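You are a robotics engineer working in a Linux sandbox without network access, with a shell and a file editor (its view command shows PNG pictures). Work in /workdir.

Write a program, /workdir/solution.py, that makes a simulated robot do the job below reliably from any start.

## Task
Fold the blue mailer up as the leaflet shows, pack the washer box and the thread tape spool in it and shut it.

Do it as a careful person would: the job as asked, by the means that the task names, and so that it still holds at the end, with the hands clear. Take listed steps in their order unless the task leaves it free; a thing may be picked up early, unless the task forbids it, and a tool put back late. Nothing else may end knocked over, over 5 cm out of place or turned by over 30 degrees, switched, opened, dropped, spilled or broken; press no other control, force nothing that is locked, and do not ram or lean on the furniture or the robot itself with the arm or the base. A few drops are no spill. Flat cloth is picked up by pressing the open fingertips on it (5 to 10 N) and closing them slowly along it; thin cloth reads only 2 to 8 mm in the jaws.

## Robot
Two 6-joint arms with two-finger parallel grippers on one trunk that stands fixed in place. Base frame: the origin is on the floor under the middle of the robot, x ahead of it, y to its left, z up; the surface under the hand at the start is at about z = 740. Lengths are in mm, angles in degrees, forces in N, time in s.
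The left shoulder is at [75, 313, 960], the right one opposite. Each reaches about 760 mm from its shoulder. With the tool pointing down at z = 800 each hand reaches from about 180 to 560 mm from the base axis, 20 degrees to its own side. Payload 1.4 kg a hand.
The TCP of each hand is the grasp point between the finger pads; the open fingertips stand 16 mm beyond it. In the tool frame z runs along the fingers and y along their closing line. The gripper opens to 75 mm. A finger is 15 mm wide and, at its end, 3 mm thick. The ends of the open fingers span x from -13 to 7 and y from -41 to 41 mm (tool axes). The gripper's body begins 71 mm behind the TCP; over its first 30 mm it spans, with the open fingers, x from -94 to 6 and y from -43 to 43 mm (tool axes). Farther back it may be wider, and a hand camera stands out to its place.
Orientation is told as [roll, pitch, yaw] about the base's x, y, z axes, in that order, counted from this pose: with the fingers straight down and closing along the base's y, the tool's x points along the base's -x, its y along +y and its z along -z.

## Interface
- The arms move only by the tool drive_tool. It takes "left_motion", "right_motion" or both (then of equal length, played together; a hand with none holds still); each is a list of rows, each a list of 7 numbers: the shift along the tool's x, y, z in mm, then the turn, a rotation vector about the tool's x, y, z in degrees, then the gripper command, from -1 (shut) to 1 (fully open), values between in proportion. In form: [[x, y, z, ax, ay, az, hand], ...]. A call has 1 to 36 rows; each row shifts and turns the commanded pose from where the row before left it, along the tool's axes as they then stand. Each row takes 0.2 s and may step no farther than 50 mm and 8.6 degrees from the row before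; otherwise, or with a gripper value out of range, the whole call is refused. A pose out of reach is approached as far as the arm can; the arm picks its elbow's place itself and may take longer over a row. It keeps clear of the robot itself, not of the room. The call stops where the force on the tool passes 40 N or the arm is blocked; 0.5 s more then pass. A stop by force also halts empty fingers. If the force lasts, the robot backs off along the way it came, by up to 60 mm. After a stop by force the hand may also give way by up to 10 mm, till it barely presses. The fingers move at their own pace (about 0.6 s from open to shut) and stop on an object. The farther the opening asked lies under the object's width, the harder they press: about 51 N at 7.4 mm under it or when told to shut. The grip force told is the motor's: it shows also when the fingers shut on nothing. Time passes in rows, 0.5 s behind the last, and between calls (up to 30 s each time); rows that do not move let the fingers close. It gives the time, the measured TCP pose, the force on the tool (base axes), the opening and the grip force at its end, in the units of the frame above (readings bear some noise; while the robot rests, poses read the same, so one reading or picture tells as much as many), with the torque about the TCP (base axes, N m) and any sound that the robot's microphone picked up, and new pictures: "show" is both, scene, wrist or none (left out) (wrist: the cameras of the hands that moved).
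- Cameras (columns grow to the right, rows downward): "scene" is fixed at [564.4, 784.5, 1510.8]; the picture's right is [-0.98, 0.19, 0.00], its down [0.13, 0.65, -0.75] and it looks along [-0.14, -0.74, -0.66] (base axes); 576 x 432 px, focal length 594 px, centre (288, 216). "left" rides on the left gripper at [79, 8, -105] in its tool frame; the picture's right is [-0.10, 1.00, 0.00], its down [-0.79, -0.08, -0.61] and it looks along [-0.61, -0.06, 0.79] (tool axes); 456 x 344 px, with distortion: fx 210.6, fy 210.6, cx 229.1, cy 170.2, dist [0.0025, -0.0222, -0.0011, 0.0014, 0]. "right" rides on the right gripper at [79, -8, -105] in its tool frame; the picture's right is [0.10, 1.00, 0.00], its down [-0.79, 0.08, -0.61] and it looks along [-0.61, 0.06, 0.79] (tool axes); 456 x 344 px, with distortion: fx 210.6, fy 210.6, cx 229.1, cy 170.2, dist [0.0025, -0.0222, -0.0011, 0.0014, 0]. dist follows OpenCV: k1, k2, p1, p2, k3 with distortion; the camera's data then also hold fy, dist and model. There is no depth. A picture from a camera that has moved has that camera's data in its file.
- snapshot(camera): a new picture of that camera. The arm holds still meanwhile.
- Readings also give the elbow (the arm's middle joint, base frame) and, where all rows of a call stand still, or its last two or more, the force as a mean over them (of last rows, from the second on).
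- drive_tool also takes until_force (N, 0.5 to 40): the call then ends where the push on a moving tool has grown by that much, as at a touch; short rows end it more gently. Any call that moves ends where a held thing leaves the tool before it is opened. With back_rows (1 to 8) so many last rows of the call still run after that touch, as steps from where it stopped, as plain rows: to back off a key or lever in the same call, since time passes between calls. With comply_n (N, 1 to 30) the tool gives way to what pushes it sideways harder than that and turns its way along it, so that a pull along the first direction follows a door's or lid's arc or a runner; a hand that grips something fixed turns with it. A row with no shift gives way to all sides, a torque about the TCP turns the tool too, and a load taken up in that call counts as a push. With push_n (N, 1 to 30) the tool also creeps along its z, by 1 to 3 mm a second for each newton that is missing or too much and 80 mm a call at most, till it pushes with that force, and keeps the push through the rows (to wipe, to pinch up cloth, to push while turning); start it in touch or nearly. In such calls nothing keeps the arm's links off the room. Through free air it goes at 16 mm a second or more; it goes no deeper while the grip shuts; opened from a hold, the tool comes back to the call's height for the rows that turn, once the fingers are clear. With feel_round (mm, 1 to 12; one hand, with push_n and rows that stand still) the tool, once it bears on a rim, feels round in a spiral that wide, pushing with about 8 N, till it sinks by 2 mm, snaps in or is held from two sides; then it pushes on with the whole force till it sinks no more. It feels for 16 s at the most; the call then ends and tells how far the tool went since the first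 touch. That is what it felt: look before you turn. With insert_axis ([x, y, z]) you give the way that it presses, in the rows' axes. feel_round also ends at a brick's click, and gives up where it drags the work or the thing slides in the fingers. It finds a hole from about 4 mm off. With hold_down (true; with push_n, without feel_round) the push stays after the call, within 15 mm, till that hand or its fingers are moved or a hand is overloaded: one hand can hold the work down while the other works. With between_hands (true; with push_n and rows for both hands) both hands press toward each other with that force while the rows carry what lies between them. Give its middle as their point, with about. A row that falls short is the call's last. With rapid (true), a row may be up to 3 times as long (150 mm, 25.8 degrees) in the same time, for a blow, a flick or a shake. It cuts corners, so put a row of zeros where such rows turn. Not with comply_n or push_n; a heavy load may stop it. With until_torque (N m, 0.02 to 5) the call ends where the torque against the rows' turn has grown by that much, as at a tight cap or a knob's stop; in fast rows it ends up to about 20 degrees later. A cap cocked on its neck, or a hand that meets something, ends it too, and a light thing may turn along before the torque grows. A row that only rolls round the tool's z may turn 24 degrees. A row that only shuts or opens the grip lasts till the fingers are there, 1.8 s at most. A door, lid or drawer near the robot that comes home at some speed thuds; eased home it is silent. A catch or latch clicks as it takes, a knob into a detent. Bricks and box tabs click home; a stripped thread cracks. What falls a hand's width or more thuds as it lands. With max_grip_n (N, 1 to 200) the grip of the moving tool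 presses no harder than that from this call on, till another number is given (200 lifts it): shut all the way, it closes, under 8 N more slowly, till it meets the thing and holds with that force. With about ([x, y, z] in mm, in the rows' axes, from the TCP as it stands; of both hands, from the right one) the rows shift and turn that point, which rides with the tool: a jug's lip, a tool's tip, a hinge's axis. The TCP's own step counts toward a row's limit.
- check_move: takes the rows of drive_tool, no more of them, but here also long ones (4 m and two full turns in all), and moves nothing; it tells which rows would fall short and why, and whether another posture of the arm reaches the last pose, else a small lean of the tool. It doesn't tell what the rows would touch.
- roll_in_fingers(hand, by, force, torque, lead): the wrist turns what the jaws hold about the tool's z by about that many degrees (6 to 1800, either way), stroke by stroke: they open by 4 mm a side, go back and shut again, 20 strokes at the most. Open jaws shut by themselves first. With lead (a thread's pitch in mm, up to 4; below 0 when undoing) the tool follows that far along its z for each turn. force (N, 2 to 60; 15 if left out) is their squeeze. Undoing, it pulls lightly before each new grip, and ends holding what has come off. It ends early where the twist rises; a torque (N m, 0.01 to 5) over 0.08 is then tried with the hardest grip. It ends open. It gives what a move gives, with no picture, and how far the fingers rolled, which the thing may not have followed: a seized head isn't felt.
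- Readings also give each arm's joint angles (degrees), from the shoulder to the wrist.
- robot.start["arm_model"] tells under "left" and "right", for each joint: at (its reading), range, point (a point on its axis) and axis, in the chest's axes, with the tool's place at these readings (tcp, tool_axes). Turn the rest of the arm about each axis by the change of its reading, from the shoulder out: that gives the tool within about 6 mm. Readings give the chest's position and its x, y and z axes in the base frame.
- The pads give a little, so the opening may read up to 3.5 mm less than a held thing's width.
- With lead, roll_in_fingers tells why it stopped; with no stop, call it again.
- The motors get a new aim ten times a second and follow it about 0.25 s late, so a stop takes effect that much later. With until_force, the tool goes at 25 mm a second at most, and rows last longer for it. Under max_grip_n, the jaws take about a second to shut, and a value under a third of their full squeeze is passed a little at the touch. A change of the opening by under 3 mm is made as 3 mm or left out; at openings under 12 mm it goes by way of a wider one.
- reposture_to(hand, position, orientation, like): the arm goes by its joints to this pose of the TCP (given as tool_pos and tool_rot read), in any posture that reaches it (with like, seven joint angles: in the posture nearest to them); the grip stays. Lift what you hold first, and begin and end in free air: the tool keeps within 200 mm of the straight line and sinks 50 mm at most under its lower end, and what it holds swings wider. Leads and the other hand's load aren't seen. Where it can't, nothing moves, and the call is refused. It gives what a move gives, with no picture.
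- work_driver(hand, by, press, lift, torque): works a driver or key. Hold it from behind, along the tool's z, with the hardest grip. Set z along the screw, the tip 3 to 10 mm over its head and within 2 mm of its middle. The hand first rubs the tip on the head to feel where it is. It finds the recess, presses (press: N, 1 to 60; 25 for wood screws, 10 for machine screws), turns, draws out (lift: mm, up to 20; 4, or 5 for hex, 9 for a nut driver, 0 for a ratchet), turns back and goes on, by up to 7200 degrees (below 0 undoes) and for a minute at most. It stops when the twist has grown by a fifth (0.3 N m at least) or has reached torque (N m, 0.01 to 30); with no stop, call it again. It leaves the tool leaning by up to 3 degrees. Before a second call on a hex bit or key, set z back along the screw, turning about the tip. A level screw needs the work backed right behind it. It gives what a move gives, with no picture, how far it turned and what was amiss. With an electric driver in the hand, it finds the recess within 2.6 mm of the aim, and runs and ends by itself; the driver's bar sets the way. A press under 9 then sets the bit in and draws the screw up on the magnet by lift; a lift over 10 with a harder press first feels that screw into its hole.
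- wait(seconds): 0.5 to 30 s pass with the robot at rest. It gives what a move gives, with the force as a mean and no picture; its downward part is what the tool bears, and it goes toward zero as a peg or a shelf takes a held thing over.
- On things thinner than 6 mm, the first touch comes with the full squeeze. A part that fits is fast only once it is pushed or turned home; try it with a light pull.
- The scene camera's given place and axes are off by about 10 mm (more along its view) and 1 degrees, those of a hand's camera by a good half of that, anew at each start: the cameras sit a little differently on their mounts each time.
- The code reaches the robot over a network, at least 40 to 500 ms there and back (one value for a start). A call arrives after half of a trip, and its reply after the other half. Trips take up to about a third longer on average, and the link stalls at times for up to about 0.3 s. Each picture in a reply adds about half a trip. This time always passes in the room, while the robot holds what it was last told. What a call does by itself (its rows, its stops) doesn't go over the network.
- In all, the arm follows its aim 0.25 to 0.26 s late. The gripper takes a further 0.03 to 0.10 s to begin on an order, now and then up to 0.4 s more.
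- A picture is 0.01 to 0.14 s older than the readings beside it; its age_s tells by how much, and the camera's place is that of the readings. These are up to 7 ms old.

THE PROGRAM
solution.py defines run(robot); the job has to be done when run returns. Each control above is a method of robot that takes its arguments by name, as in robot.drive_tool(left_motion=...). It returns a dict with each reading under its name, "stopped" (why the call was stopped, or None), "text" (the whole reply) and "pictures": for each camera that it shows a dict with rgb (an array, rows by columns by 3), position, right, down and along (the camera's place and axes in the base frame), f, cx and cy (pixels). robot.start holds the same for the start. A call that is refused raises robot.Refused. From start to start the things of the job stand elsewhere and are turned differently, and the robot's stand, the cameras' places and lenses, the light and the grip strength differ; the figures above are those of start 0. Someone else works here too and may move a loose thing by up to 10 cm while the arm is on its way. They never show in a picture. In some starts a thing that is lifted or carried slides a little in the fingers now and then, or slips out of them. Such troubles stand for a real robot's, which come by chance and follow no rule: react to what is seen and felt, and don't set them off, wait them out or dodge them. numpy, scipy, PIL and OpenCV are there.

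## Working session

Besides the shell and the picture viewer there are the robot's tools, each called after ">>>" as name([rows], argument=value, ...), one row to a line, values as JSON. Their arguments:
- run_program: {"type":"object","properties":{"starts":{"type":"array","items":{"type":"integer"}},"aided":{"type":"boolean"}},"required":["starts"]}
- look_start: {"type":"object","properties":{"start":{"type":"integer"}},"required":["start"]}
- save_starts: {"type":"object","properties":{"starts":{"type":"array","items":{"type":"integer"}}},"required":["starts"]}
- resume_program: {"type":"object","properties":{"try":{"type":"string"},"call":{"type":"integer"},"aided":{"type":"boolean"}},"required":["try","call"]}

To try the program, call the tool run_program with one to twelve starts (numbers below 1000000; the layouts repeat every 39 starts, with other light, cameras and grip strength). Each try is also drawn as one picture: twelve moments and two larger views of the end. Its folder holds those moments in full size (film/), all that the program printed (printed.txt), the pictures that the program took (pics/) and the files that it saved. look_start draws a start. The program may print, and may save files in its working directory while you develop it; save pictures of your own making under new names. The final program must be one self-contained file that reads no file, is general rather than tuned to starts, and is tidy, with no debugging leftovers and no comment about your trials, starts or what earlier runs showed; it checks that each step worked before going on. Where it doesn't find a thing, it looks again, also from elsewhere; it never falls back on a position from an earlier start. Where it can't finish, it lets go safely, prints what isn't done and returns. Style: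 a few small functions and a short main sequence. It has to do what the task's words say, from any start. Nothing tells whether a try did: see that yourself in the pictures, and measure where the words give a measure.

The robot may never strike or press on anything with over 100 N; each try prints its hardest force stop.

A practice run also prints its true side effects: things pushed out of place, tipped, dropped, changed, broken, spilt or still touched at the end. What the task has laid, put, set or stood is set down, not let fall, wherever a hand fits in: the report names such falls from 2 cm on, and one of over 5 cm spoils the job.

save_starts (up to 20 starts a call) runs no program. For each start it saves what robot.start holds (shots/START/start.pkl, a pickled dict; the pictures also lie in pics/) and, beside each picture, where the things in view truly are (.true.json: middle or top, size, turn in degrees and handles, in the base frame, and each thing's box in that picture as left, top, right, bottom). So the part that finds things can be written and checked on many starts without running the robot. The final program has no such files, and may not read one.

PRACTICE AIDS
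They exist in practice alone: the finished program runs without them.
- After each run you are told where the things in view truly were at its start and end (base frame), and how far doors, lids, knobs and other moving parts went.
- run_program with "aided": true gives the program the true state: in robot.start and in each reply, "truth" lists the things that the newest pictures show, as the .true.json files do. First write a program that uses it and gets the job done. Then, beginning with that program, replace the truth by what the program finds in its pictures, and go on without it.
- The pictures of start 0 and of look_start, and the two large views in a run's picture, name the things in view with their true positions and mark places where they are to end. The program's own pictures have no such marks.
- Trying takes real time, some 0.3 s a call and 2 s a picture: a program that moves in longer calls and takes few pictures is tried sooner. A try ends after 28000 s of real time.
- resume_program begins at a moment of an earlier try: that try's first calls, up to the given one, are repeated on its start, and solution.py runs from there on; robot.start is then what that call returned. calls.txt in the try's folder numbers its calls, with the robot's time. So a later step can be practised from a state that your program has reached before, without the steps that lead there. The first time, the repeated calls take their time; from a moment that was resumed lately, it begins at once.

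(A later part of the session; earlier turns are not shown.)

View /workdir/tmp/a.png

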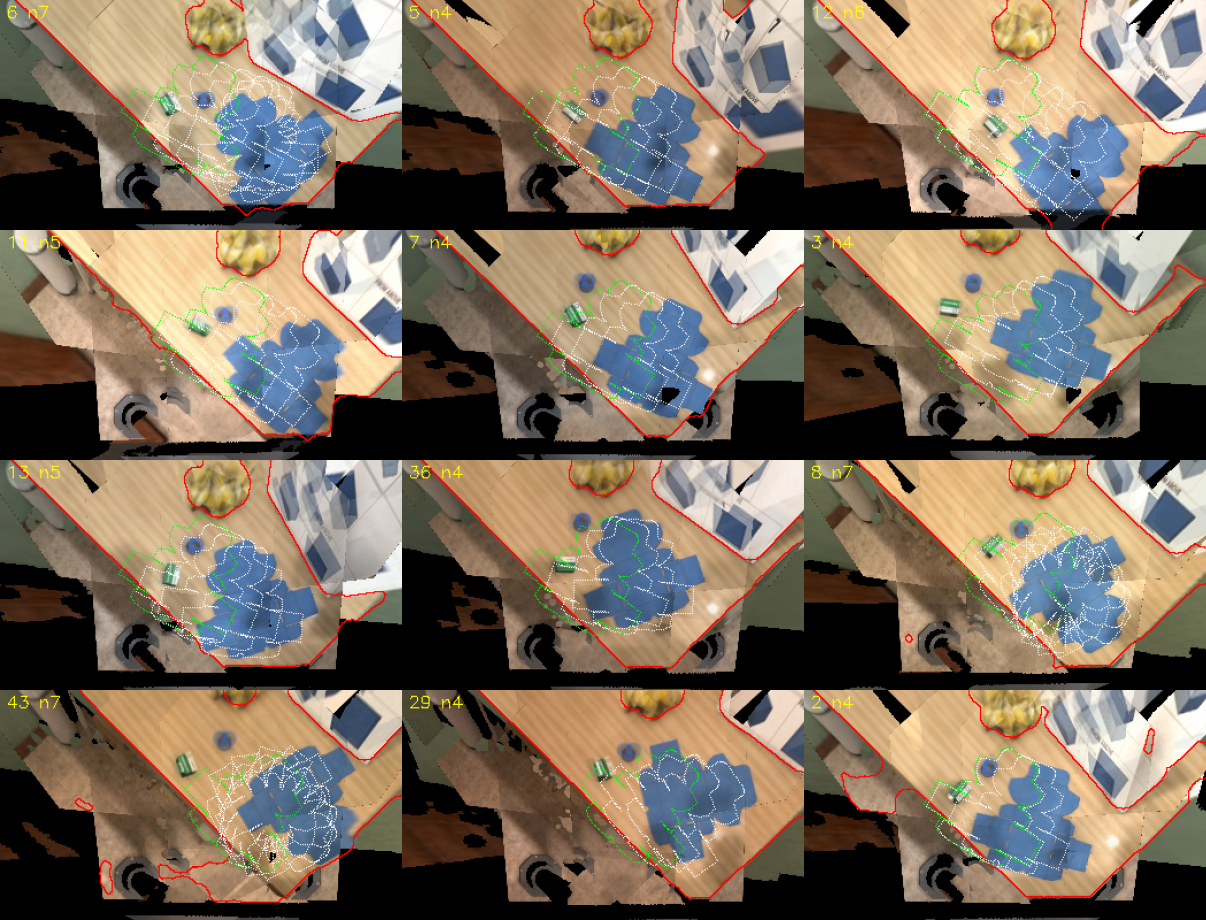

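```bash
cd /workdir/src; cat core.py model.py cell.py
```

```text
import re
from contextlib import suppress
from copy import copy
from functools import cached_property
from itertools import product

import cv2
import numpy as np
from numpy.linalg import inv, norm
from scipy.spatial.transform import Rotation

TABLE = 740.0
UP = np.array([0, 0, 1.0])


# ---------------------------------------------------------------- geometry

def sin(degrees):
    return np.sin(np.radians(degrees))


def cos(degrees):
    return np.cos(np.radians(degrees))


def unit(v):
    return np.asarray(v, float) / norm(v)


def turn(axis, degrees):
    return cv2.Rodrigues(np.radians(degrees) * np.asarray(axis, float))[0]


def rotvec(R):
    return Rotation.from_matrix(R).as_rotvec(degrees=True)


def frame(R=np.eye(3), p=(0, 0, 0)):
    T = np.eye(4)
    T[:3, :3], T[:3, 3] = R, p
    return T


def twist(v):
    """The frame shifted by v[:3] (mm) and turned by the rotation vector v[3:] (degrees)."""
    return frame(turn(v[3:], 1), v[:3])


def hinge(point, axis, degrees):
    """The turn about an axis through this point."""
    R = turn(axis, degrees)
    return frame(R, point - R @ point)


def flat(x, y, yaw):
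    """A frame that lies on the table."""
    return frame(turn(UP, yaw), [x, y, TABLE])


def place(T):
    """x, y and yaw of a frame."""
    return np.array([T[0, 3], T[1, 3], np.degrees(np.arctan2(T[1, 0], T[0, 0]))])


def apply(T, points):
    return np.asarray(points, float) @ T[:3, :3].T + T[:3, 3]


def tilted(angle):
    """The direction that leans from the vertical toward x by this angle."""
    return np.array([sin(angle), 0, cos(angle)])


def pointing(z, x):
    """The orientation with the fingers along z and the camera's side toward x."""
    z = unit(z)
    x = unit(x - z * np.dot(x, z))
    return np.c_[x, np.cross(z, x), z]


# ---------------------------------------------------------------- arms
# A side, of the robot or of the mailer, is 1 (right) or -1 (left).

NAME = {1: "right", -1: "left"}
JOINT_RANGE = np.array([[-148, 173], [-88, 118], [2, 175], [-88, 88], [2, 178], [-118, 118]], float)
JOINT_STIFFNESS = np.radians([80, 80, 80, 10, 10, 10]) * 1000      # N mm per degree
JOINT_LAG = np.array([.2, .65, .6, .3, .3, .35])                   # degrees that friction holds a joint back
TIP = frame(p=[0, 0, 16])                                          # the fingertips' frame in the tool's


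def shoulder(side):
    return np.array([60, -300 * side, 960.])


def forward(side, q):
    """The fingertip frame at the joint angles q, and its Jacobian (mm and radians per radian)."""
    chain = (([0, 0, side], q[0], [20, 0, 0]), ([0, 1, 0], q[1], [0, 0, 264]),
             ([0, 1, 0], q[2] - 90, [245, 0, 60]), ([0, 1, 0], q[3], [74, 0, 0]),
             ([0, 0, -side], q[4] - 90, [0, 0, 0]), ([side, 0, 0], q[5], [182.3, 0, -44]))
    R, p, axes, points = np.eye(3), shoulder(side), [], []
    for axis, angle, link in chain:
        axes.append(R @ axis)
        points.append(p)
        R = R @ turn(axis, angle)
        p = p + R @ link
    return frame(R @ [[0, 0, 1], [0, 1, 0], [-1, 0, 0]], p), np.c_[np.cross(axes, p - np.array(points)), axes].T


def inverse(side, T, stretch=1):
    """The joint angles that put the fingertip frame at T, or near it if the elbow's cosine would exceed stretch."""
    w, fore = apply(T, [-44, 0, -182.3]) - shoulder(side), np.hypot(245, 60)
    heading = np.degrees(np.arctan2(w[1], w[0]))
    R = turn(UP, -heading) @ T[:3, :3]
    pitch = 90 - np.degrees(np.arctan2(R[0, 2], -R[2, 2]))
    swing = np.degrees(np.arcsin(R[1, 2]))
    R = (turn([0, 1, 0], pitch) @ turn(UP, swing)).T @ R
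    r, z = np.hypot(w[0], w[1]) - 20 - 74 * cos(pitch), w[2] + 74 * sin(pitch)
    bend = np.arccos(np.clip((r * r + z * z - 264 ** 2 - fore ** 2) / (2 * 264 * fore), -1, stretch))
    lean = np.degrees(np.arctan2(r, z) - np.arctan2(fore * np.sin(bend), 264 + fore * np.cos(bend)))
    elbow = np.degrees(bend + np.arctan2(60, 245))
    return np.array([side * heading, lean, elbow, pitch - lean - elbow + 90, 90 - side * swing,
                     side * np.degrees(np.arctan2(R[2, 1], R[1, 1]))])


FINGER = np.array([[0, 2, 8, 16, 26, 36, 46, 56, 87],              # from the tip: distance, thickness, width
                   [3, 3.4, 4.5, 5.9, 7.6, 11.6, 15.8, 20, 27], [10, 12, 18, 26, 35, 43, 52, 60, 78]]).T


def finger_parts(gap):
    """The fingers as convex sets of points in the fingertip frame."""
    sections = np.array([[[6, gap / 2, -d], [6, gap / 2 + thick, -d], [6 - wide, gap / 2 + d / 22, -d]]
                         for d, thick, wide in FINGER])
    return [sections[i:i + 2].reshape(-1, 3) * [1, s, 1] for i in range(len(FINGER) - 1) for s in (1, -1)]


BLOCKS = np.array([[[-94, -43, -117], [6, 43, -87]], [[-76, -30, -240], [-12, 30, -117]],      # palm, wrist, camera,
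                   [[60, -18, -146], [100, 18, -110]], [[-20, -44, -16], [6, 44, 0]],          # open fingers
                   [[-45, -53, -46], [6, 53, -16]], [[-72, -60, -87], [6, 60, -46]]])
HAND = [np.array(list(product(*np.linspace(low, high, 3).T))) for low, high in BLOCKS[:3]]


def outside(points, low, high):
    """How far the nearest of these points lies outside a block."""
    return norm(points - np.clip(points, low, high), axis=1).min()


def leeway(side, T):
    """How many degrees, or their like, the arm keeps at T from its joints' ends, a stretched elbow and the trunk."""
    q, trunk = inverse(side, T), outside(apply(T, np.vstack(HAND)), [-90, -430, 815], [150, 430, 895])
    return min(*(q - JOINT_RANGE[:, 0]), *(JOINT_RANGE[:, 1] - q), (q[2] - 22) / 2, (trunk - 40) / 2)


def clearance(T, points):
    """How far the open hand at T keeps from these points."""
    return min(outside(apply(inv(T), points), *block) for block in BLOCKS)


def camera_frame(picture):
    return frame(np.c_[picture["right"], picture["down"], picture["along"]], picture["position"])


class Aim:
    """Where the fingertips are to be, how far open, and the force and torque (N mm) that they are to exert."""

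    def __init__(self, pose, gap, load=np.zeros(6), pace=30):
        self.pose, self.gap, self.load, self.pace = pose, gap, load, pace

    def shifted(self, by, pace=35):
        return Aim(frame(p=by) @ self.pose, self.gap, pace=pace)

    def backed(self, distance, pace=35):
        return self.shifted(-distance * self.pose[:3, 2], pace)

    def opened(self, gap):
        return Aim(self.pose, gap, pace=self.pace)


def aim(F, point, wrist, camera, gap=0, other=None, force=(0, 0, 0), torque=(0, 0, 0), pace=20):
    """An aim told in the frame F, which may be mirrored, by the directions in which wrist and camera lie.
    The point is between the fingertips or, given the direction of the other finger, at one of them."""
    A = F[:3, :3]
    R, point = pointing(-A @ wrist, A @ camera), apply(F, point)
    if other is not None:
        point = point + R[:, 1] * np.sign(R[:, 1] @ A @ other) * gap / 2
    return Aim(frame(R, point), gap, np.r_[A @ force, np.linalg.det(A) * A @ torque], pace)


class Arm:
    """Turns aims into rows, making up for the joints' misreading, friction and softness."""

    def __init__(self, side, reply):
        self.side, self.name, self.errors, self.lead, self.cast = side, NAME[side], np.zeros(15), np.zeros(6), .31
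        self.read(reply)
        self.restart(min(self.opening, 75))
        self.mount = self.told_mount = inv(self.reading) @ camera_frame(reply["pictures"][self.name])

    def read(self, reply):
        R = Rotation.from_euler("xyz", reply[self.name + "_tool_rot"], degrees=True).as_matrix()
        self.reading = frame(R @ np.diag([-1, 1, -1]), reply[self.name + "_tool_pos"]) @ TIP
        self.q, self.opening = inverse(self.side, self.reading), reply[self.name + "_opening"]

    def restart(self, gap, lead=0):
        """Goes on from where the arm is, which is commanded to be so far ahead."""
        self.command, self.wanted, self.aim = forward(self.side, self.q + lead)[0], self.q, Aim(self.pose(), gap)

    def stand(self):
        """How the whole arm truly stands off its place."""
        return frame(p=shoulder(self.side)) @ twist(self.errors[6:12]) @ frame(p=-shoulder(self.side))

    def pose(self, q=None):
        return self.stand() @ forward(self.side, (self.q if q is None else q) + self.errors[:6])[0]

    def joints(self, pose):
        q = inverse(self.side, inv(self.stand()) @ pose, cos(10)) - self.errors[:6]
        return np.clip(q, *(JOINT_RANGE + [1, -1]).T)

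    def count(self, aim):
        """How many rows the way to this aim takes."""
        way = inv(self.pose(self.wanted)) @ aim.pose
        turned = max(norm(rotvec(way[:3, :3])), *abs(self.joints(aim.pose) - self.wanted)[4:])
        return int(max(norm(way[:3, 3]) / aim.pace, turned / min(7, aim.pace / 2),
                       norm(aim.load[:3] - self.aim.load[:3]) / 3)) + 1

    def rows(self, aim, count):
        rows, ends = [], (np.r_[self.wanted, self.aim.load, self.aim.gap], np.r_[self.joints(aim.pose), aim.load, aim.gap])
        for q, load, gap in (np.split(v, [6, 12]) for v in np.linspace(*ends, count + 1)[1:]):
            self.lead = np.clip(self.lead + 4 * (q - self.wanted), -JOINT_LAG, JOINT_LAG)
            strain = forward(self.side, q)[1].T @ load / JOINT_STIFFNESS
            step = TIP @ inv(self.command) @ forward(self.side, q + self.lead + strain)[0] @ inv(TIP)
            step = np.r_[step[:3, 3], rotvec(step[:3, :3])]
            step /= max(1, norm(step[:3]) / 49, norm(step[3:]) / 8.5)
            self.command, self.wanted = self.command @ inv(TIP) @ twist(step) @ TIP, q
            rows.append(np.r_[step, np.clip(gap / 37.5 - 1, -1, 1)].tolist())
        self.aim = aim
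        return rows


# ---------------------------------------------------------------- the mailer
# Its frame lies under the middle of the floor panel, with x to the right and y toward the lid.
# A wall is 1 (back) or -1 (front).

THICK = 3.0
WALL = {1: "back", -1: "front"}


def mirrored(points):
    return [(-x, y) for x, y in points[::-1]]


def build_panels():
    """name -> (parent, point on the crease, crease axis, outline), in the flat blank's frame."""
    across = {
        "floor": (None, 0, [(88.2, -53.9), (88.2, 53.9)]),
        "front": ("floor", -53.9, [(0.1, -100.9), (5.5, -102.4), (9.5, -106.4), (11, -111.9), (85, -111.9),
                                   (85, -53.9)]),
        "back": ("floor", 53.9, [(85, 53.9), (85, 111.9)]),
        "lid": ("back", 111.9, [(77, 111.9), (77, 216.6)]),
        "flap": ("lid", 216.6, [(73, 216.6), (73, 244), (71, 254), (65.4, 262.4), (57, 268), (47, 270)]),
    }
    ear = [(85, 57.5), (131, 57.5), (134.6, 61), (134.6, 94), (110, 108), (85, 110)]
    sides = {
        "outer": ("floor", 88.2, [(88.2, -54.5), (146.2, -54.5), (146.2, 54.5), (88.2, 54.5)]),
        "top": ("outer", 146.2, [(146.2, -51), (153.2, -51), (153.2, 51), (146.2, 51)]),
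        "inner": ("top", 153.2, [(153.2, -51), (208, -48), (208, 48), (153.2, 51)]),
        "front ear": ("front", 85, [(x, -y) for x, y in ear[::-1]]),
        "back ear": ("back", 85, ear),
        "wing": ("lid", 77, [(77, 114), (87, 117), (97, 123), (108, 133), (118, 146), (126, 160), (126, 193),
                             (77, 210)]),
    }
    panels = {name: (parent, (0, y), (np.sign(y), 0), half + mirrored(half))
              for name, (parent, y, half) in across.items()}
    for side in NAME:
        for name, (parent, x, outline) in sides.items():
            panels[named(side, name)] = (named(side, parent) if parent in sides else parent, (side * x, 0),
                                         (0, -side), outline if side > 0 else mirrored(outline))
    return panels


def named(side, part):
    return f"{NAME[side]} {part}"


def panel_at(points):
    """Which panel, counted from 1, lies at these points of the flat blank."""
    i = np.clip(np.nan_to_num(points[..., :2]) * 2 + 600, 0, 1199).round().astype(int)
    return LAYOUT[i[..., 1], i[..., 0]]


def build_rims():
    """The panels' outlines in short pieces: each piece's panel, its two ends and its outward normal."""
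    layout, pieces = np.zeros((1200, 1200), np.uint8), []
    for index, (*_, outline) in enumerate(PANELS.values()):
        corners = np.c_[outline, np.zeros(len(outline))]
        cv2.fillPoly(layout, [np.int32(corners[:, :2] * 2 + 600.5)], index + 1)
        for a, b in zip(corners, np.roll(corners, -1, 0)):
            line = np.linspace(a, b, int(norm(b - a) / 9) + 2)
            pieces += [(index, p, q, np.cross(unit(b - a), UP)) for p, q in zip(line, line[1:])]
    return layout, *map(np.array, zip(*pieces))


PANELS = build_panels()
LAYOUT, RIM_PANEL, RIM_START, RIM_END, RIM_NORMAL = build_rims()
RIM_CORNERS = np.stack([RIM_START, RIM_END, RIM_END + THICK * UP, RIM_START + THICK * UP], 1)
RIM_IS_CUT = panel_at((RIM_START + RIM_END) / 2 + RIM_NORMAL) == 0


def panel_frames(angles):
    """Where each panel's flat coordinates lie in the mailer's frame, at these crease angles."""
    frames = {None: np.eye(4)}
    for name, (parent, point, axis, _) in PANELS.items():
        frames[name] = frames[parent] @ hinge([*point, THICK / 2], [*axis, 0], angles.get(name, 0))
    return np.array([frames[name] for name in PANELS])


# ---------------------------------------------------------------- the robot at work

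class Trouble(Exception):
    """A step has gone wrong."""


def check(condition, otherwise):
    if not condition:
        raise Trouble(otherwise)


def sided(box, side):
    """The mailer's frame, mirrored so that x points to this side."""
    return box @ np.diag([side, 1, 1, 1])


def home(box, side):
    """Where a hand waits beside the mailer, and sees all of it."""
    return aim(sided(box, side), [190, -50, 150], [.62, -.2, .75], [0, -1, 0], 75, pace=40)


class Cell:
    """The robot, and what it knows of the table and the things on it."""

    def __init__(self, robot):
        self.robot, self.arms = robot, {side: Arm(side, robot.start) for side in NAME}
        self.angles, self.goods, self.sights, self.lays = dict.fromkeys(PANELS, 0), {}, [], []
        self.clicked, self.tries = False, 0
        self.box = self.table = self.bench = self.edge_pose = self.turning = self.holder = self.grip = self.held = None

    def listen(self, reply):
        self.clicked |= "click" in str(reply.get("heard"))
        return reply

    def take_in(self, reply):
        self.listen(reply)
        for arm in self.arms.values():
            arm.read(reply)
        if self.holder:
            self.box = flat(*place(self.arms[self.holder].pose() @ self.grip))

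    def play(self, legs, options):
        """Drives the arms along legs, each an aim for either or both, and gives those that a stop has left over."""
        rows, owners, held = {side: [] for side in legs[0]}, [], {side: arm.aim for side, arm in self.arms.items()}
        for index, leg in enumerate(legs):
            owners += [index] * max(self.arms[side].count(each) for side, each in leg.items())
            for side, each in leg.items():
                rows[side] += self.arms[side].rows(each, owners.count(index))
        for first in range(0, len(owners), 36):
            motions = {NAME[side] + "_motion": each[first:first + 36] for side, each in rows.items()}
            reply = self.robot.drive_tool(**motions, **options)
            self.take_in(reply)
            stop = reply["stopped"] and reply["text"]
            if stop or any("out of reach" in key for key in reply):
                row = re.search(r"stopped in row (\d+)", stop or "")
                legs = legs[owners[min(first + (int(row[1]) - 1 if row else 36), len(owners) - 1)]:]
                for side, arm in self.arms.items():
                    arm.restart(legs[0].get(side, held[side]).gap)
                check(not stop or "left the tool" in stop, reply["stopped"])
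                return [{**held, **leg} for leg in legs]
        return []

    def move(self, ways, **options):
        """Takes the hands through their lists of aims, in step with each other."""
        count = max(map(len, ways.values()))
        legs = [{side: way[min(i, len(way) - 1)] for side, way in ways.items()} for i in range(count)]
        for _ in range(3):
            legs, options = self.play(legs, options), {}
            if not legs:
                return
        check(all(norm(self.arms[side].pose()[:3, 3] - each.pose[:3, 3]) < 25 for side, each in legs[-1].items()),
              "a hand can't get to its place")

    def go(self, side, *aims, **options):
        self.move({side: aims}, **options)

    def rest(self, ways):
        """Takes the hands along these ways to their waiting places."""
        self.move({side: [*way, home(self.bench, side)] for side, way in ways.items()})
        for side in ways:
            self.arms[side].restart(75, self.arms[side].lead)

    def wait(self, seconds):
        self.take_in(self.robot.wait(seconds=seconds))

    def hold(self, side):
        """From now on the mailer goes with this hand, or with none."""
        self.holder = side
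        if side:
            self.grip, self.held = inv(self.arms[side].pose()) @ self.box, self.arms[side].aim

    def work(self, *aims):
        """Moves the free hand while the holding one bears up against its push."""
        def braced(each):
            point, level = each.pose[:3, 3], each.load[:3] * [1, 1, 0]
            _, back, up = apply(inv(self.box), point)
            lever = self.box[:3, 1] * (back - 54) * (up > 80)
            torque = np.cross(point - self.held.pose[:3, 3], level) + np.cross(lever, each.load[:3] - level)
            return Aim(self.held.pose, self.held.gap, self.held.load - np.r_[level, torque], each.pace)
        self.move({-self.holder: aims, self.holder: [braced(each) for each in aims]})

    def view(self, side):
        reply = self.listen(self.robot.snapshot(camera=NAME[side]))
        return View(self.arms[side], self.arms[-side], reply["pictures"][NAME[side]])

    def tour(self, F, stations):
        """Both hands' views from these stations, each a point and the directions of wrist and camera."""
        views = []
        for station in stations:
            self.move({side: [aim(F @ np.diag([side, 1, 1, 1]), *station, 75, pace=45)] for side in NAME})
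            views += [self.view(side) for side in NAME]
        return views

    def see_blank(self, views):
        """Finds the flat blank in these views, and learns the arms' errors from all that has been seen of it."""
        pose = search_mailer(views, self.box, {}, ())[0]
        self.sights.append([sight(view, pose) for view in views])
        self.lays = calibrate(self.arms, self.sights, self.lays + [pose])
        self.box, self.table = self.lays[-1], Table([view for view, *_ in self.sights[0]], self.lays[0])

    def look(self, *guesses):
        """Finds the mailer and its angles with the free hands' cameras, given likely angles of the worked creases."""
        views, worked = [self.view(side) for side in NAME if side != self.holder], guesses[0] if guesses else {}
        found = [search_mailer(views, self.box, {**self.angles, **guess}, worked) for guess in guesses or [{}]]
        pose, angles, _ = min(found, key=lambda each: each[2])
        doubts = {crease: 15 if crease in worked else 3 for crease in PANELS if crease != "floor"}
        self.box, self.angles = fit_mailer(views, pose, angles, doubts)
        self.hold(self.holder)
        return views
```

```bash
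cd /workdir/src; sed -n 1,400p steps.py
```

```text
# ---------------------------------------------------------------- looking round

STANDS = [frame(p=shift) @ flat(0, 0, -90) for shift in ((0, 0, 0), (60, 120, 60), (90, -60, 60))]
SURVEY = (([340, 350, 230], [0, -.2, 1], [1, -.2, 0]), ([140, 380, 230], [.25, -.2, 1], [1, -.2, 0]),
          ([260, 450, 220], [0, -.35, 1], [0, -1, 0]))
WORK_VIEWS = (([130, -40, 110], [.15, -.5, .85], [0, -1, 0]), ([135, 0, 150], [0, -.2, 1], [1, 0, 0]),
              ([190, 20, 120], [.55, .1, .83], [-1, 0, 0]), ([130, 0, 120], [.5, 0, .85], [1, 0, 0]),
              ([190, -50, 150], [.62, -.2, .75], [0, -1, 0]))


def survey(cell):
    """Finds the blank, the table and the goods, and chooses where to work."""
    views = []
    for stand in STANDS:
        views += cell.tour(stand, SURVEY)
        for arm in cell.arms.values():
            own = [view for view in views if view.arm is arm]
            tints = np.array([view.tint(2, 0) for view in own])
            arm.mount, arm.cast = find_mount(own), np.median([arm.cast, *tints[tints > .17]])
        if (blank := find_blank(views)) is not None:
            break
    check(blank is not None, "the blank isn't to be seen")
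    cell.box = blank
    cell.see_blank(views)
    cell.goods = {good: find_good(views, good, cell.table, cell.box @ panel_frames({})) for good in GOODS}
    cell.bench, cell.edge_pose = choose_bench(cell.table), choose_edge_pose(cell.table)
    cell.turning = choose_turning_place(cell.table, cell.box, cell.edge_pose)


def choose_bench(table):
    """The pose for folding: between the arms, and well on the table."""
    def amiss(y):
        return abs(y) + 9 * max(0, 80 - table.depth([400, y, 0])) + 9 * max(0, 60 - table.room_at([400, y - 70]))
    y = min(range(-160, 160, 4), key=amiss)
    return flat(400, y, -90 + y / 10)


def at_edge(table, x, yaw):
    """The blank's pose with its front wall over the table's edge, this far along the edge."""
    along = np.cross(UP, table.inward)
    return flat(*(x * along - table.inward * (table.depth(turn(UP, yaw) @ [HOOK_X, -112, 0]) + OVERHANG))[:2], yaw)


def crowding(table, points):
    """About how many of these points lie on or beside something that stands on the table."""
    return np.sum(np.clip(1 - table.room_at(points) / 20, 0, 1) * (table.depth(points) > 35))


def choose_edge_pose(table):
    """The pose at the edge that leaves the arms the most leeway for swinging the floor up."""
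    def score(box):
        rim = apply(box, RIM_START)
        ease = min(*(leeway(-1, each.pose) for each in swing_aims(box)), leeway(1, hold_back_wall(box, 60).pose),
                   leeway(1, hold_back_wall(box, 5).pose), (rim[RIM_START[:, 1] < 54, 0].min() - 150) / 2)
        return min(ease, 15) - abs(place(box)[2] - square) / 10 - crowding(table, rim) / 3
    square = np.degrees(np.arctan2(-table.inward[0], table.inward[1]))
    return max((at_edge(table, x, square + d) for x in range(-100, 440, 20) for d in range(-28, 29, 7)), key=score)


# ---------------------------------------------------------------- sliding the blank

MIDDLE = frame(p=[0, 50, 0])
PRESS_POINTS = [(0, -60), (0, 20), (0, 100), (0, 210)] + [(s * x, y) for s in NAME for x, y in ((150, 0), (60, 165), (60, -50))]


def route(box, goal, turning):
    """The blank's poses after each stroke on its way to the goal. A wide turn is made at the turning place."""
    here, end, lays = place(box @ MIDDLE), place(goal @ MIDDLE), []
    while not lays or norm(way) > 1:
        way = end - here
        way[2] = (way[2] + 180) % 360 - 180
        if abs(way[2]) > 30:
            way[:2] = turning[:2] - here[:2]
            way[2] *= norm(way[:2]) < 90
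        here = here + way / max(1, norm(way[:2]) / 80, abs(way[2]) / 22)
        lays.append(flat(*here) @ inv(MIDDLE))
    return lays


def choose_turning_place(table, box, goal):
    """Where to turn the blank, so that it sweeps nothing away and doesn't hang far over the edge."""
    def cost(turning):
        lays = route(box, goal, turning)
        rims = np.vstack([apply(lay, RIM_START) for lay in lays])
        return len(lays) + crowding(table, rims) / 3 + np.sum(table.depth(rims) < -50) / 15
    middle, along = apply(goal, MIDDLE[:3, 3]), np.cross(UP, table.inward)
    return min((middle + x * along + y * table.inward for x in range(-200, 41, 40) for y in range(0, 101, 20)), key=cost)


def press(side, point, height, force=(0, 0, 0), pace=25):
    """Closed fingertips over a point of the table, leaning back as far as the reach asks."""
    reach = (point - shoulder(side)) * [1, 1, 0]
    wrist = UP - unit(reach) * np.interp(norm(reach), [380, 650], [0, .8]) + [0, -.25 * side, 0]
    return aim(np.eye(4), point + height * UP, wrist, [-.3, -side, 0], force=force, pace=pace)


def choose_press_points(table, box, target):
    """For each hand where a stroke starts and ends, allowing for slip: far apart, on the table and within reach."""
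    def ease(side, ends):
        poses = [press(side, end, 5).pose for end in ends]
        return min(*(leeway(side, pose) for pose in poses), *(table.room_at(ends) - 25),
                   *(440 - table.depth(apply(pose, np.vstack(HAND))).max() for pose in poses))

    def score(pair):
        (right, _, right_ease), (left, _, left_ease) = pair
        gap = clearance(press(1, right[0], 5).pose, apply(press(-1, left[0], 5).pose, np.vstack(HAND)))
        gap = min(gap - 60, (left - right)[:, 1].min() - 40)
        return 30 * min(right_ease, left_ease, gap / 3, 10) + norm(left[0] - right[0])
    ends = [np.array([apply(pose, [*point, 0]) for pose in (box, target)]) for point in PRESS_POINTS]
    ends = [np.array([start, end + (end - start) * (.15 + 9 / max(norm(end - start), 6))]) for start, end in ends]
    options = [[(each, side, ease(side, each)) for each in ends] for side in NAME]
    return {side: each for each, side, _ in max(product(*options), key=score)}


def stroke(cell, target):
    """Presses on the blank with both hands and slides it toward the target."""
    points, ways = choose_press_points(cell.table, cell.box, target), {}
    for side, (start, end) in points.items():
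        pull = 3.5 * (end - start) / max(norm(end - start), 10) - 9 * UP
        ways[side] = [press(side, start, 70, pace=45), press(side, start, 8), press(side, start, 4, -9 * UP, 10),
                      press(side, start, 4, pull), press(side, end, 4, pull, 12), press(side, end, 5, pace=10),
                      press(side, end, 30, pace=15), press(side, end, 130, pace=40).opened(75)]
    cell.move(ways)
    cell.box = target
    cell.see_blank([cell.view(side) for side in NAME])


def lies_at_edge(cell):
    off = place(inv(cell.edge_pose) @ cell.box)
    return abs(off[0]) < 20 and abs(off[2]) < 5 and abs(cell.table.depth(apply(cell.box, [HOOK_X, -112, 0])) + OVERHANG) < 8


def slide_to_edge(cell):
    for _ in range(20):
        along = cell.edge_pose[:3, 3] @ np.cross(UP, cell.table.inward)
        cell.edge_pose = at_edge(cell.table, along, place(cell.edge_pose)[2])
        if lies_at_edge(cell):
            return
        stroke(cell, route(cell.box, cell.edge_pose, cell.turning)[0])
    raise Trouble("the blank doesn't slide to the table's edge")


def measure_arms(cell):
    """Learns the arms' errors in the postures of the work."""
    cell.see_blank(cell.tour(cell.bench, WORK_VIEWS))


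# ---------------------------------------------------------------- front and back wall

HOOK_X, OVERHANG, SWING = -50, 42, 104


def walled(box, side, wall, angle):
    """A wall's frame: x along its crease toward this side, y into the box and z up the wall."""
    R = [[1, 0, 0], [0, -wall * sin(angle), wall * cos(angle)], [0, cos(angle), sin(angle)]]
    return sided(box, side) @ frame(R, [0, wall * 53.9, 1.5])


def tipped(box, angle):
    """The mailer's frame with the floor swung up about the back crease."""
    return box @ hinge([0, 53.9, 1.5], [-1, 0, 0], angle)


def hold_back_wall(box, height, force=0):
    return aim(box, [55, 84, height], [.55, .58, .6], [1, 0, 0], force=[0, 0, -force])


def hook(box, angle, force=0, slope=60):
    """The left hand's lower finger under the front wall, with the floor swung up by this angle."""
    def ray(a):
        return np.array([0, -cos(a), sin(a)])
    point = [HOOK_X, 53.9, 1.5] + 165.8 * ray(angle) - 1.5 * ray(angle + 90) - 25 * ray(max(angle, slope))
    push = force * (ray(angle + 90) - ray(angle) * (angle < slope))
    return aim(box, point, ray(slope), [-1, 0, 0], 72, UP, push, pace=14)


def wall_grip(box, side, angle, gap=0, press=0, torque=0, tilt=38, pace=14):
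    """A hand's pinch on the front wall, which presses the box down and bends the wall inward."""
    F = walled(box, side, -1, angle)
    down = F[:3, :3].T @ [0, 0, -press]
    return aim(F, [44, 0, 34], tilted(tilt), [1, 0, 0], gap, None, down, np.cross([0, 0, -34], down) - [torque, 0, 0], pace)


def swing_aims(box):
    """The left hand's chief poses while it swings the floor up and lays it down again."""
    return [hook(box, 0).shifted(box[:3, :3] @ [0, -28, -4]), *(hook(box, angle) for angle in (0, 50, SWING)),
            *(wall_grip(tipped(box, angle), -1, 62 - angle, tilt=24) for angle in (57, 0))]


def pinches_card(cell, side):
    return 1 < cell.arms[side].opening < 7


def swing_floor(cell):
    """Creases the back wall: the right hand holds it down, and the left one swings the floor up over it."""
    slide_to_edge(cell)
    box, under = cell.box, hook(cell.box, 0)
    cell.go(1, hold_back_wall(box, 12).shifted(110 * UP, 40), hold_back_wall(box, 30), hold_back_wall(box, 9),
            hold_back_wall(box, 5, 11))
    cell.go(-1, *(under.shifted(box[:3, :3] @ by, pace) for by, pace in
                  (([0, -28, 150], 40), ([0, -28, 40], 35), ([0, -28, -4], 15), ([0, 0, -4], 10))),
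            *(hook(box, angle, .7 + angle / 130) for angle in np.linspace(10, SWING, 9)))
    cell.wait(3)
    cell.go(-1, hook(box, 85), hook(box, 65), *(wall_grip(tipped(box, 57), -1, 3, gap, tilt=24) for gap in (66, 20, 0, 0)))
    check(pinches_card(cell, -1), "the front wall wasn't caught")
    lifted = hold_back_wall(box, 15)
    cell.rest({1: [hold_back_wall(box, 9), lifted, lifted.backed(60)]})


def crease_front(cell):
    """Lays the floor down by the pinched front wall, takes it to the bench and bends that wall well over."""
    def grip(box, angle, **options):
        return wall_grip(box, -1, angle, tilt=24, **options)
    box, turned = cell.box, cell.bench @ frame(turn(UP, 24))
    way = inv(box) @ turned
    way = np.r_[way[:3, 3], rotvec(way[:3, :3])]
    cell.go(-1, *(grip(tipped(box, angle), 62 - angle, press=1) for angle in (45, 33, 20)),
            grip(box, 65, press=2, torque=100),
            *(grip(box @ twist(way * share), 85, press=2, torque=130) for share in np.linspace(0, 1, 5)),
            *(grip(turned, angle, press=1 + angle / 50, torque=2.1 * angle) for angle in (100, 115, 128, 140)))
    cell.wait(11)
    cell.box = cell.bench @ frame(turn(UP, -10))
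    cell.go(-1, grip(turned, 115, press=1, torque=100), grip(turned, 88, press=1), grip(cell.box, 88, press=1),
            grip(cell.box, 85))
    let_go(cell, -1)
    cell.look({"front": 81, "back": 45})


def let_go(cell, side, distance=70, gap=30):
    """Opens a hand and draws it back."""
    cell.hold(None)
    here = cell.arms[side].aim
    slack = Aim(here.pose, gap)
    cell.rest({side: [here.opened(here.gap), slack, slack.backed(distance), slack.backed(distance).shifted(40 * UP)]})


def crease_back(cell):
    """Bends the back wall well over by its right ear."""
    def grip(angle, gap=0, torque=0, out=0, pace=14):
        F = walled(box, 1, 1, angle)
        down = F[:3, :3].T @ [0, 0, -torque / 108 - (torque > 0)]
        return aim(F, [104 + out, 0, 33 + out / 4], tilted(30), [-1, 0, 0], gap, None, down,
                   np.cross([0, 0, -33], down) - [torque, 0, 0], pace)
    box, rest = cell.box, cell.angles["back"]
    first = max(rest, 47) + 10
    cell.go(1, grip(80, 45, out=90, pace=40), grip(first, 45, out=45, pace=30), grip(first, 45, pace=20),
            grip(first), grip(first))
    check(pinches_card(cell, 1), "the back wall wasn't caught")
    cell.go(1, *(grip(angle, torque=4 * (angle - max(rest, angle / 2))) for angle in np.linspace(first + 15, 140, 5)))
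    cell.wait(11)
    cell.rest({1: [grip(110, torque=100), grip(84), grip(84, 30), grip(84, 30, out=45, pace=30),
                   grip(84, 30, out=90, pace=40)]})
    cell.look({"back": 78})


def take_front_wall(cell, side):
    """One hand takes the box by its front wall and holds it at the bench."""
    if cell.holder == side:
        return
    if cell.holder:
        let_go(cell, cell.holder)
        cell.look()
    around = wall_grip(cell.box, side, cell.angles["front"], 36, pace=20)
    cell.go(side, around.backed(70).shifted(50 * UP, 40), around.backed(45), around, around.opened(0),
            wall_grip(cell.box, side, 88, press=1), wall_grip(cell.bench, side, 88, press=2))
    check(pinches_card(cell, side), "the front wall wasn't caught")
    cell.box, cell.angles["front"] = cell.bench, 88
    cell.hold(side)
    cell.look()


def back_to_bench(cell):
    """Slides the box back if it has wandered from the bench."""
    off = place(inv(cell.bench) @ cell.box)
    if norm(off[:2]) > 25 or abs(off[2]) > 8:
        take_front_wall(cell, -1)
        let_go(cell, -1)
        cell.look()


# ---------------------------------------------------------------- ears and sides

def fold_ear(cell, side, wall):
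    """Pokes an ear far inward, so that it springs back to square. At first its wall comes along."""
    def poke(angle, force=0, clear=0):
        F = walled(cell.box, side, wall, np.interp(angle, [70, 110], [90, rest]))
        normal = np.array([-sin(angle), cos(angle), 0])
        height = np.interp(angle, [40, 70, 130], [25, 17, 8]) if wall > 0 else 17
        lean = np.interp(angle, [0, 60, 150], [-.05, .05, .45])
        return aim(F, [85 + 36 * cos(angle), 36 * sin(angle), height] - (5 + clear) * normal,
                   tilted(np.interp(height, [17, 25], [35, 41])) + [0, lean, 0], [-1, 0, 0],
                   force=force * (normal - .35 * UP * (angle > 95)), pace=14)
    take_front_wall(cell, -side)
    ear, rest = named(side, WALL[wall] + " ear"), cell.angles[WALL[wall]]
    before, after = poke(0, clear=12 + .7 * (90 - rest)), poke(85, clear=8)
    cell.go(side, before.backed(70, 40), before.backed(35), before,
            *(poke(angle, np.interp(angle, [0, 20, 150], [0, 1.6, 2.4])) for angle in np.linspace(20, 150, 7)))
    cell.wait(6)
    cell.rest({side: [poke(125, 1), poke(105), after, after.backed(70)]})
    cell.look({ear: 88})
    check(cell.angles[ear] > 65, "an ear doesn't stay in")


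ROLL = ((45, 50, 40), (70, 48, 40), (100, 45, 39), (115, 42, 38), (130, 38, 37), (145, 33, 36), (160, 30, 32))


def on_inner_wall(raised, bent, out):
    """A point on the inner wall's outside, with the outer wall raised and the inner one bent over by these angles."""
    legs = ((58, raised), (7, raised + bent / 2), (out, raised + bent), (2, raised + bent - 90))
    return np.array([88.2, 0, 1.5]) + sum(length * tilted(90 - angle) for length, angle in legs)


def astride(F, point, tilt, gap, force=(0, 0, 0), pace=12):
    """A hand astride a side of the box, with its inner finger at this point."""
    wrist = tilted(tilt) * cos(32) + [0, -sin(32), 0]
    return aim(F, point, wrist, [0, -1, 0], gap, tilted(90 + tilt), force, pace=pace)


def raise_side(cell, side):
    """The holding hand rolls the box a little, the other gets under the lifted side and raises it."""
    def rolled(share):
        return wall_grip(frame(p=8 * share * UP) @ box @ hinge([-side * 88.2, 0, 0], [0, -side, 0], 15 * share), -side, 88)
    box, F, under = cell.box, sided(cell.box, side), on_inner_wall(20, 15, 40)
    cell.go(-side, rolled(.5), rolled(1))
    cell.go(side, astride(F, under + [70, 0, 25], 58, 0, pace=40), astride(F, under + [40, 0, -4], 58, 0, pace=25),
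            astride(F, under, 58, 0, pace=20))
    cell.go(-side, rolled(.5), wall_grip(box, -side, 88, press=3))
    cell.go(side, *(astride(F, on_inner_wall(raised, bent, 42), 55, gap, raised / 80 * tilted(-raised - bent))
                    for raised, bent, gap in ((36, 14, 0), (52, 15, 20), (68, 16, 40), (84, 20, 54))))


def rolling(box, side, bent, prop, out, raised=90, loose=0):
    """One finger props the outer wall so high up, and the other rolls the inner wall over and down."""
    point = on_inner_wall(raised, bent, out)
    span = point - ([88.2, 0, 0] + prop * tilted(90 - raised) + 2 * tilted(180 - raised))
    return astride(sided(box, side), point + loose / 2 * unit(span), np.degrees(np.arctan2(span[2], -span[0])),
                   norm(span) + loose, np.array([-1.2 * (bent < 90), 0, -bent / 50]) * (not loose))


def around_lid(box, side, angle, gap, out=0, pace=20):
    return aim(walled(box, side, 1, angle), [62 + out, 0, 112 + out / 3], tilted(70), UP, gap, pace=pace)


def hold_upright(cell, side):
    """One hand sets the back wall upright, so that its ear is out of the way, and holds the box by the lid."""
    cell.go(side, *(around_lid(cell.box, side, *each) for each in
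                    ((88, 70, 95, 40), (80, 70, 80), (80, 70), (84, 8), (92, 8), (92, 0))))
    check(pinches_card(cell, side), "the lid wasn't caught")
    cell.hold(side)


def seat_tabs(cell, side):
    """Pinches the inner wall to the outer one; then the inner finger alone drags its tabs down into their slots."""
    def inner(x, height, gap, out=0, down=0):
        return astride(F, [x, 0, height], 0, gap, [out, down / 4, -down])
    F = sided(cell.box, side)
    cell.go(side, inner(57, 24, 30, 0, 1), inner(51, 15, 36, 0, 1), inner(49, 4, 38, 0, 3))
    height = cell.arms[side].pose()[2, 3] - TABLE + 10
    cell.go(side, *(inner(87 - gap, height, gap) for gap in (38, 24, 15, 9, 9, 9)))
    cell.work(inner(78, height, 9, 4, 2), inner(78, height, 15, 4, 3), *[inner(78, height, 15, 4.5, 16)] * 3)
    free = inner(55, height, 60)
    cell.work(inner(78, height, 15, 2, 8), inner(72, height, 22, 0, 3), free, free.shifted(75 * UP, 25))


def press_side(cell, side):
    """Presses on top of a side with the fingers' slanting edge, so that its tabs click home."""
    def top(height, force=0, pace=20):
        return aim(sided(cell.box, side), [62, -4, height], tilted(37) + [0, -.12, 0], [-1, 0, 0],
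                   force=[0, 0, -force], pace=pace)
    cell.go(side, top(85).backed(45), top(80), top(62, 2, 10), top(61, 24))
    cell.wait(1.5)
    cell.rest({side: [top(61, 2), top(85), top(85).backed(45)]})


def fold_side(cell, side):
    """Raises the outer wall, and locks the inner wall over the ears."""
    def state(*angles):
        return {named(side, part): angle for part, angle in zip(("outer", "top", "inner"), angles)}
    sprung = state(52, 48, 63)
    take_front_wall(cell, -side)
    if cell.angles[named(side, "outer")] < 25:
        cell.clicked = False
        raise_side(cell, side)
        cell.go(side, *(rolling(cell.box, side, *each) for each in ROLL[:3]))
    else:
        above = [rolling(cell.box, side, 85, 45, 39, raised, 14 * (raised < 55)) for raised in (54, 60, 75, 90)]
        cell.go(side, above[0].backed(60, 40), *above, rolling(cell.box, side, *ROLL[2]))
    cell.angles.update(sprung)
    if cell.angles[named(-side, "outer")] < 80:
        let_go(cell, -side)
        hold_upright(cell, -side)
    cell.go(side, *(rolling(cell.box, side, *each) for each in ROLL[3:]))
    cell.wait(4)
    seat_tabs(cell, side)
    press_side(cell, side)
    let_go(cell, -side, 95, 50)
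    cell.angles.update(dict.fromkeys(WALL.values(), 88 if cell.clicked or cell.angles[named(-side, "outer")] > 80 else 82))
    cell.look(*[state(90, 90, 90)] if cell.clicked else [sprung, state(0, 0, 0), state(90, 80, 100)])
```

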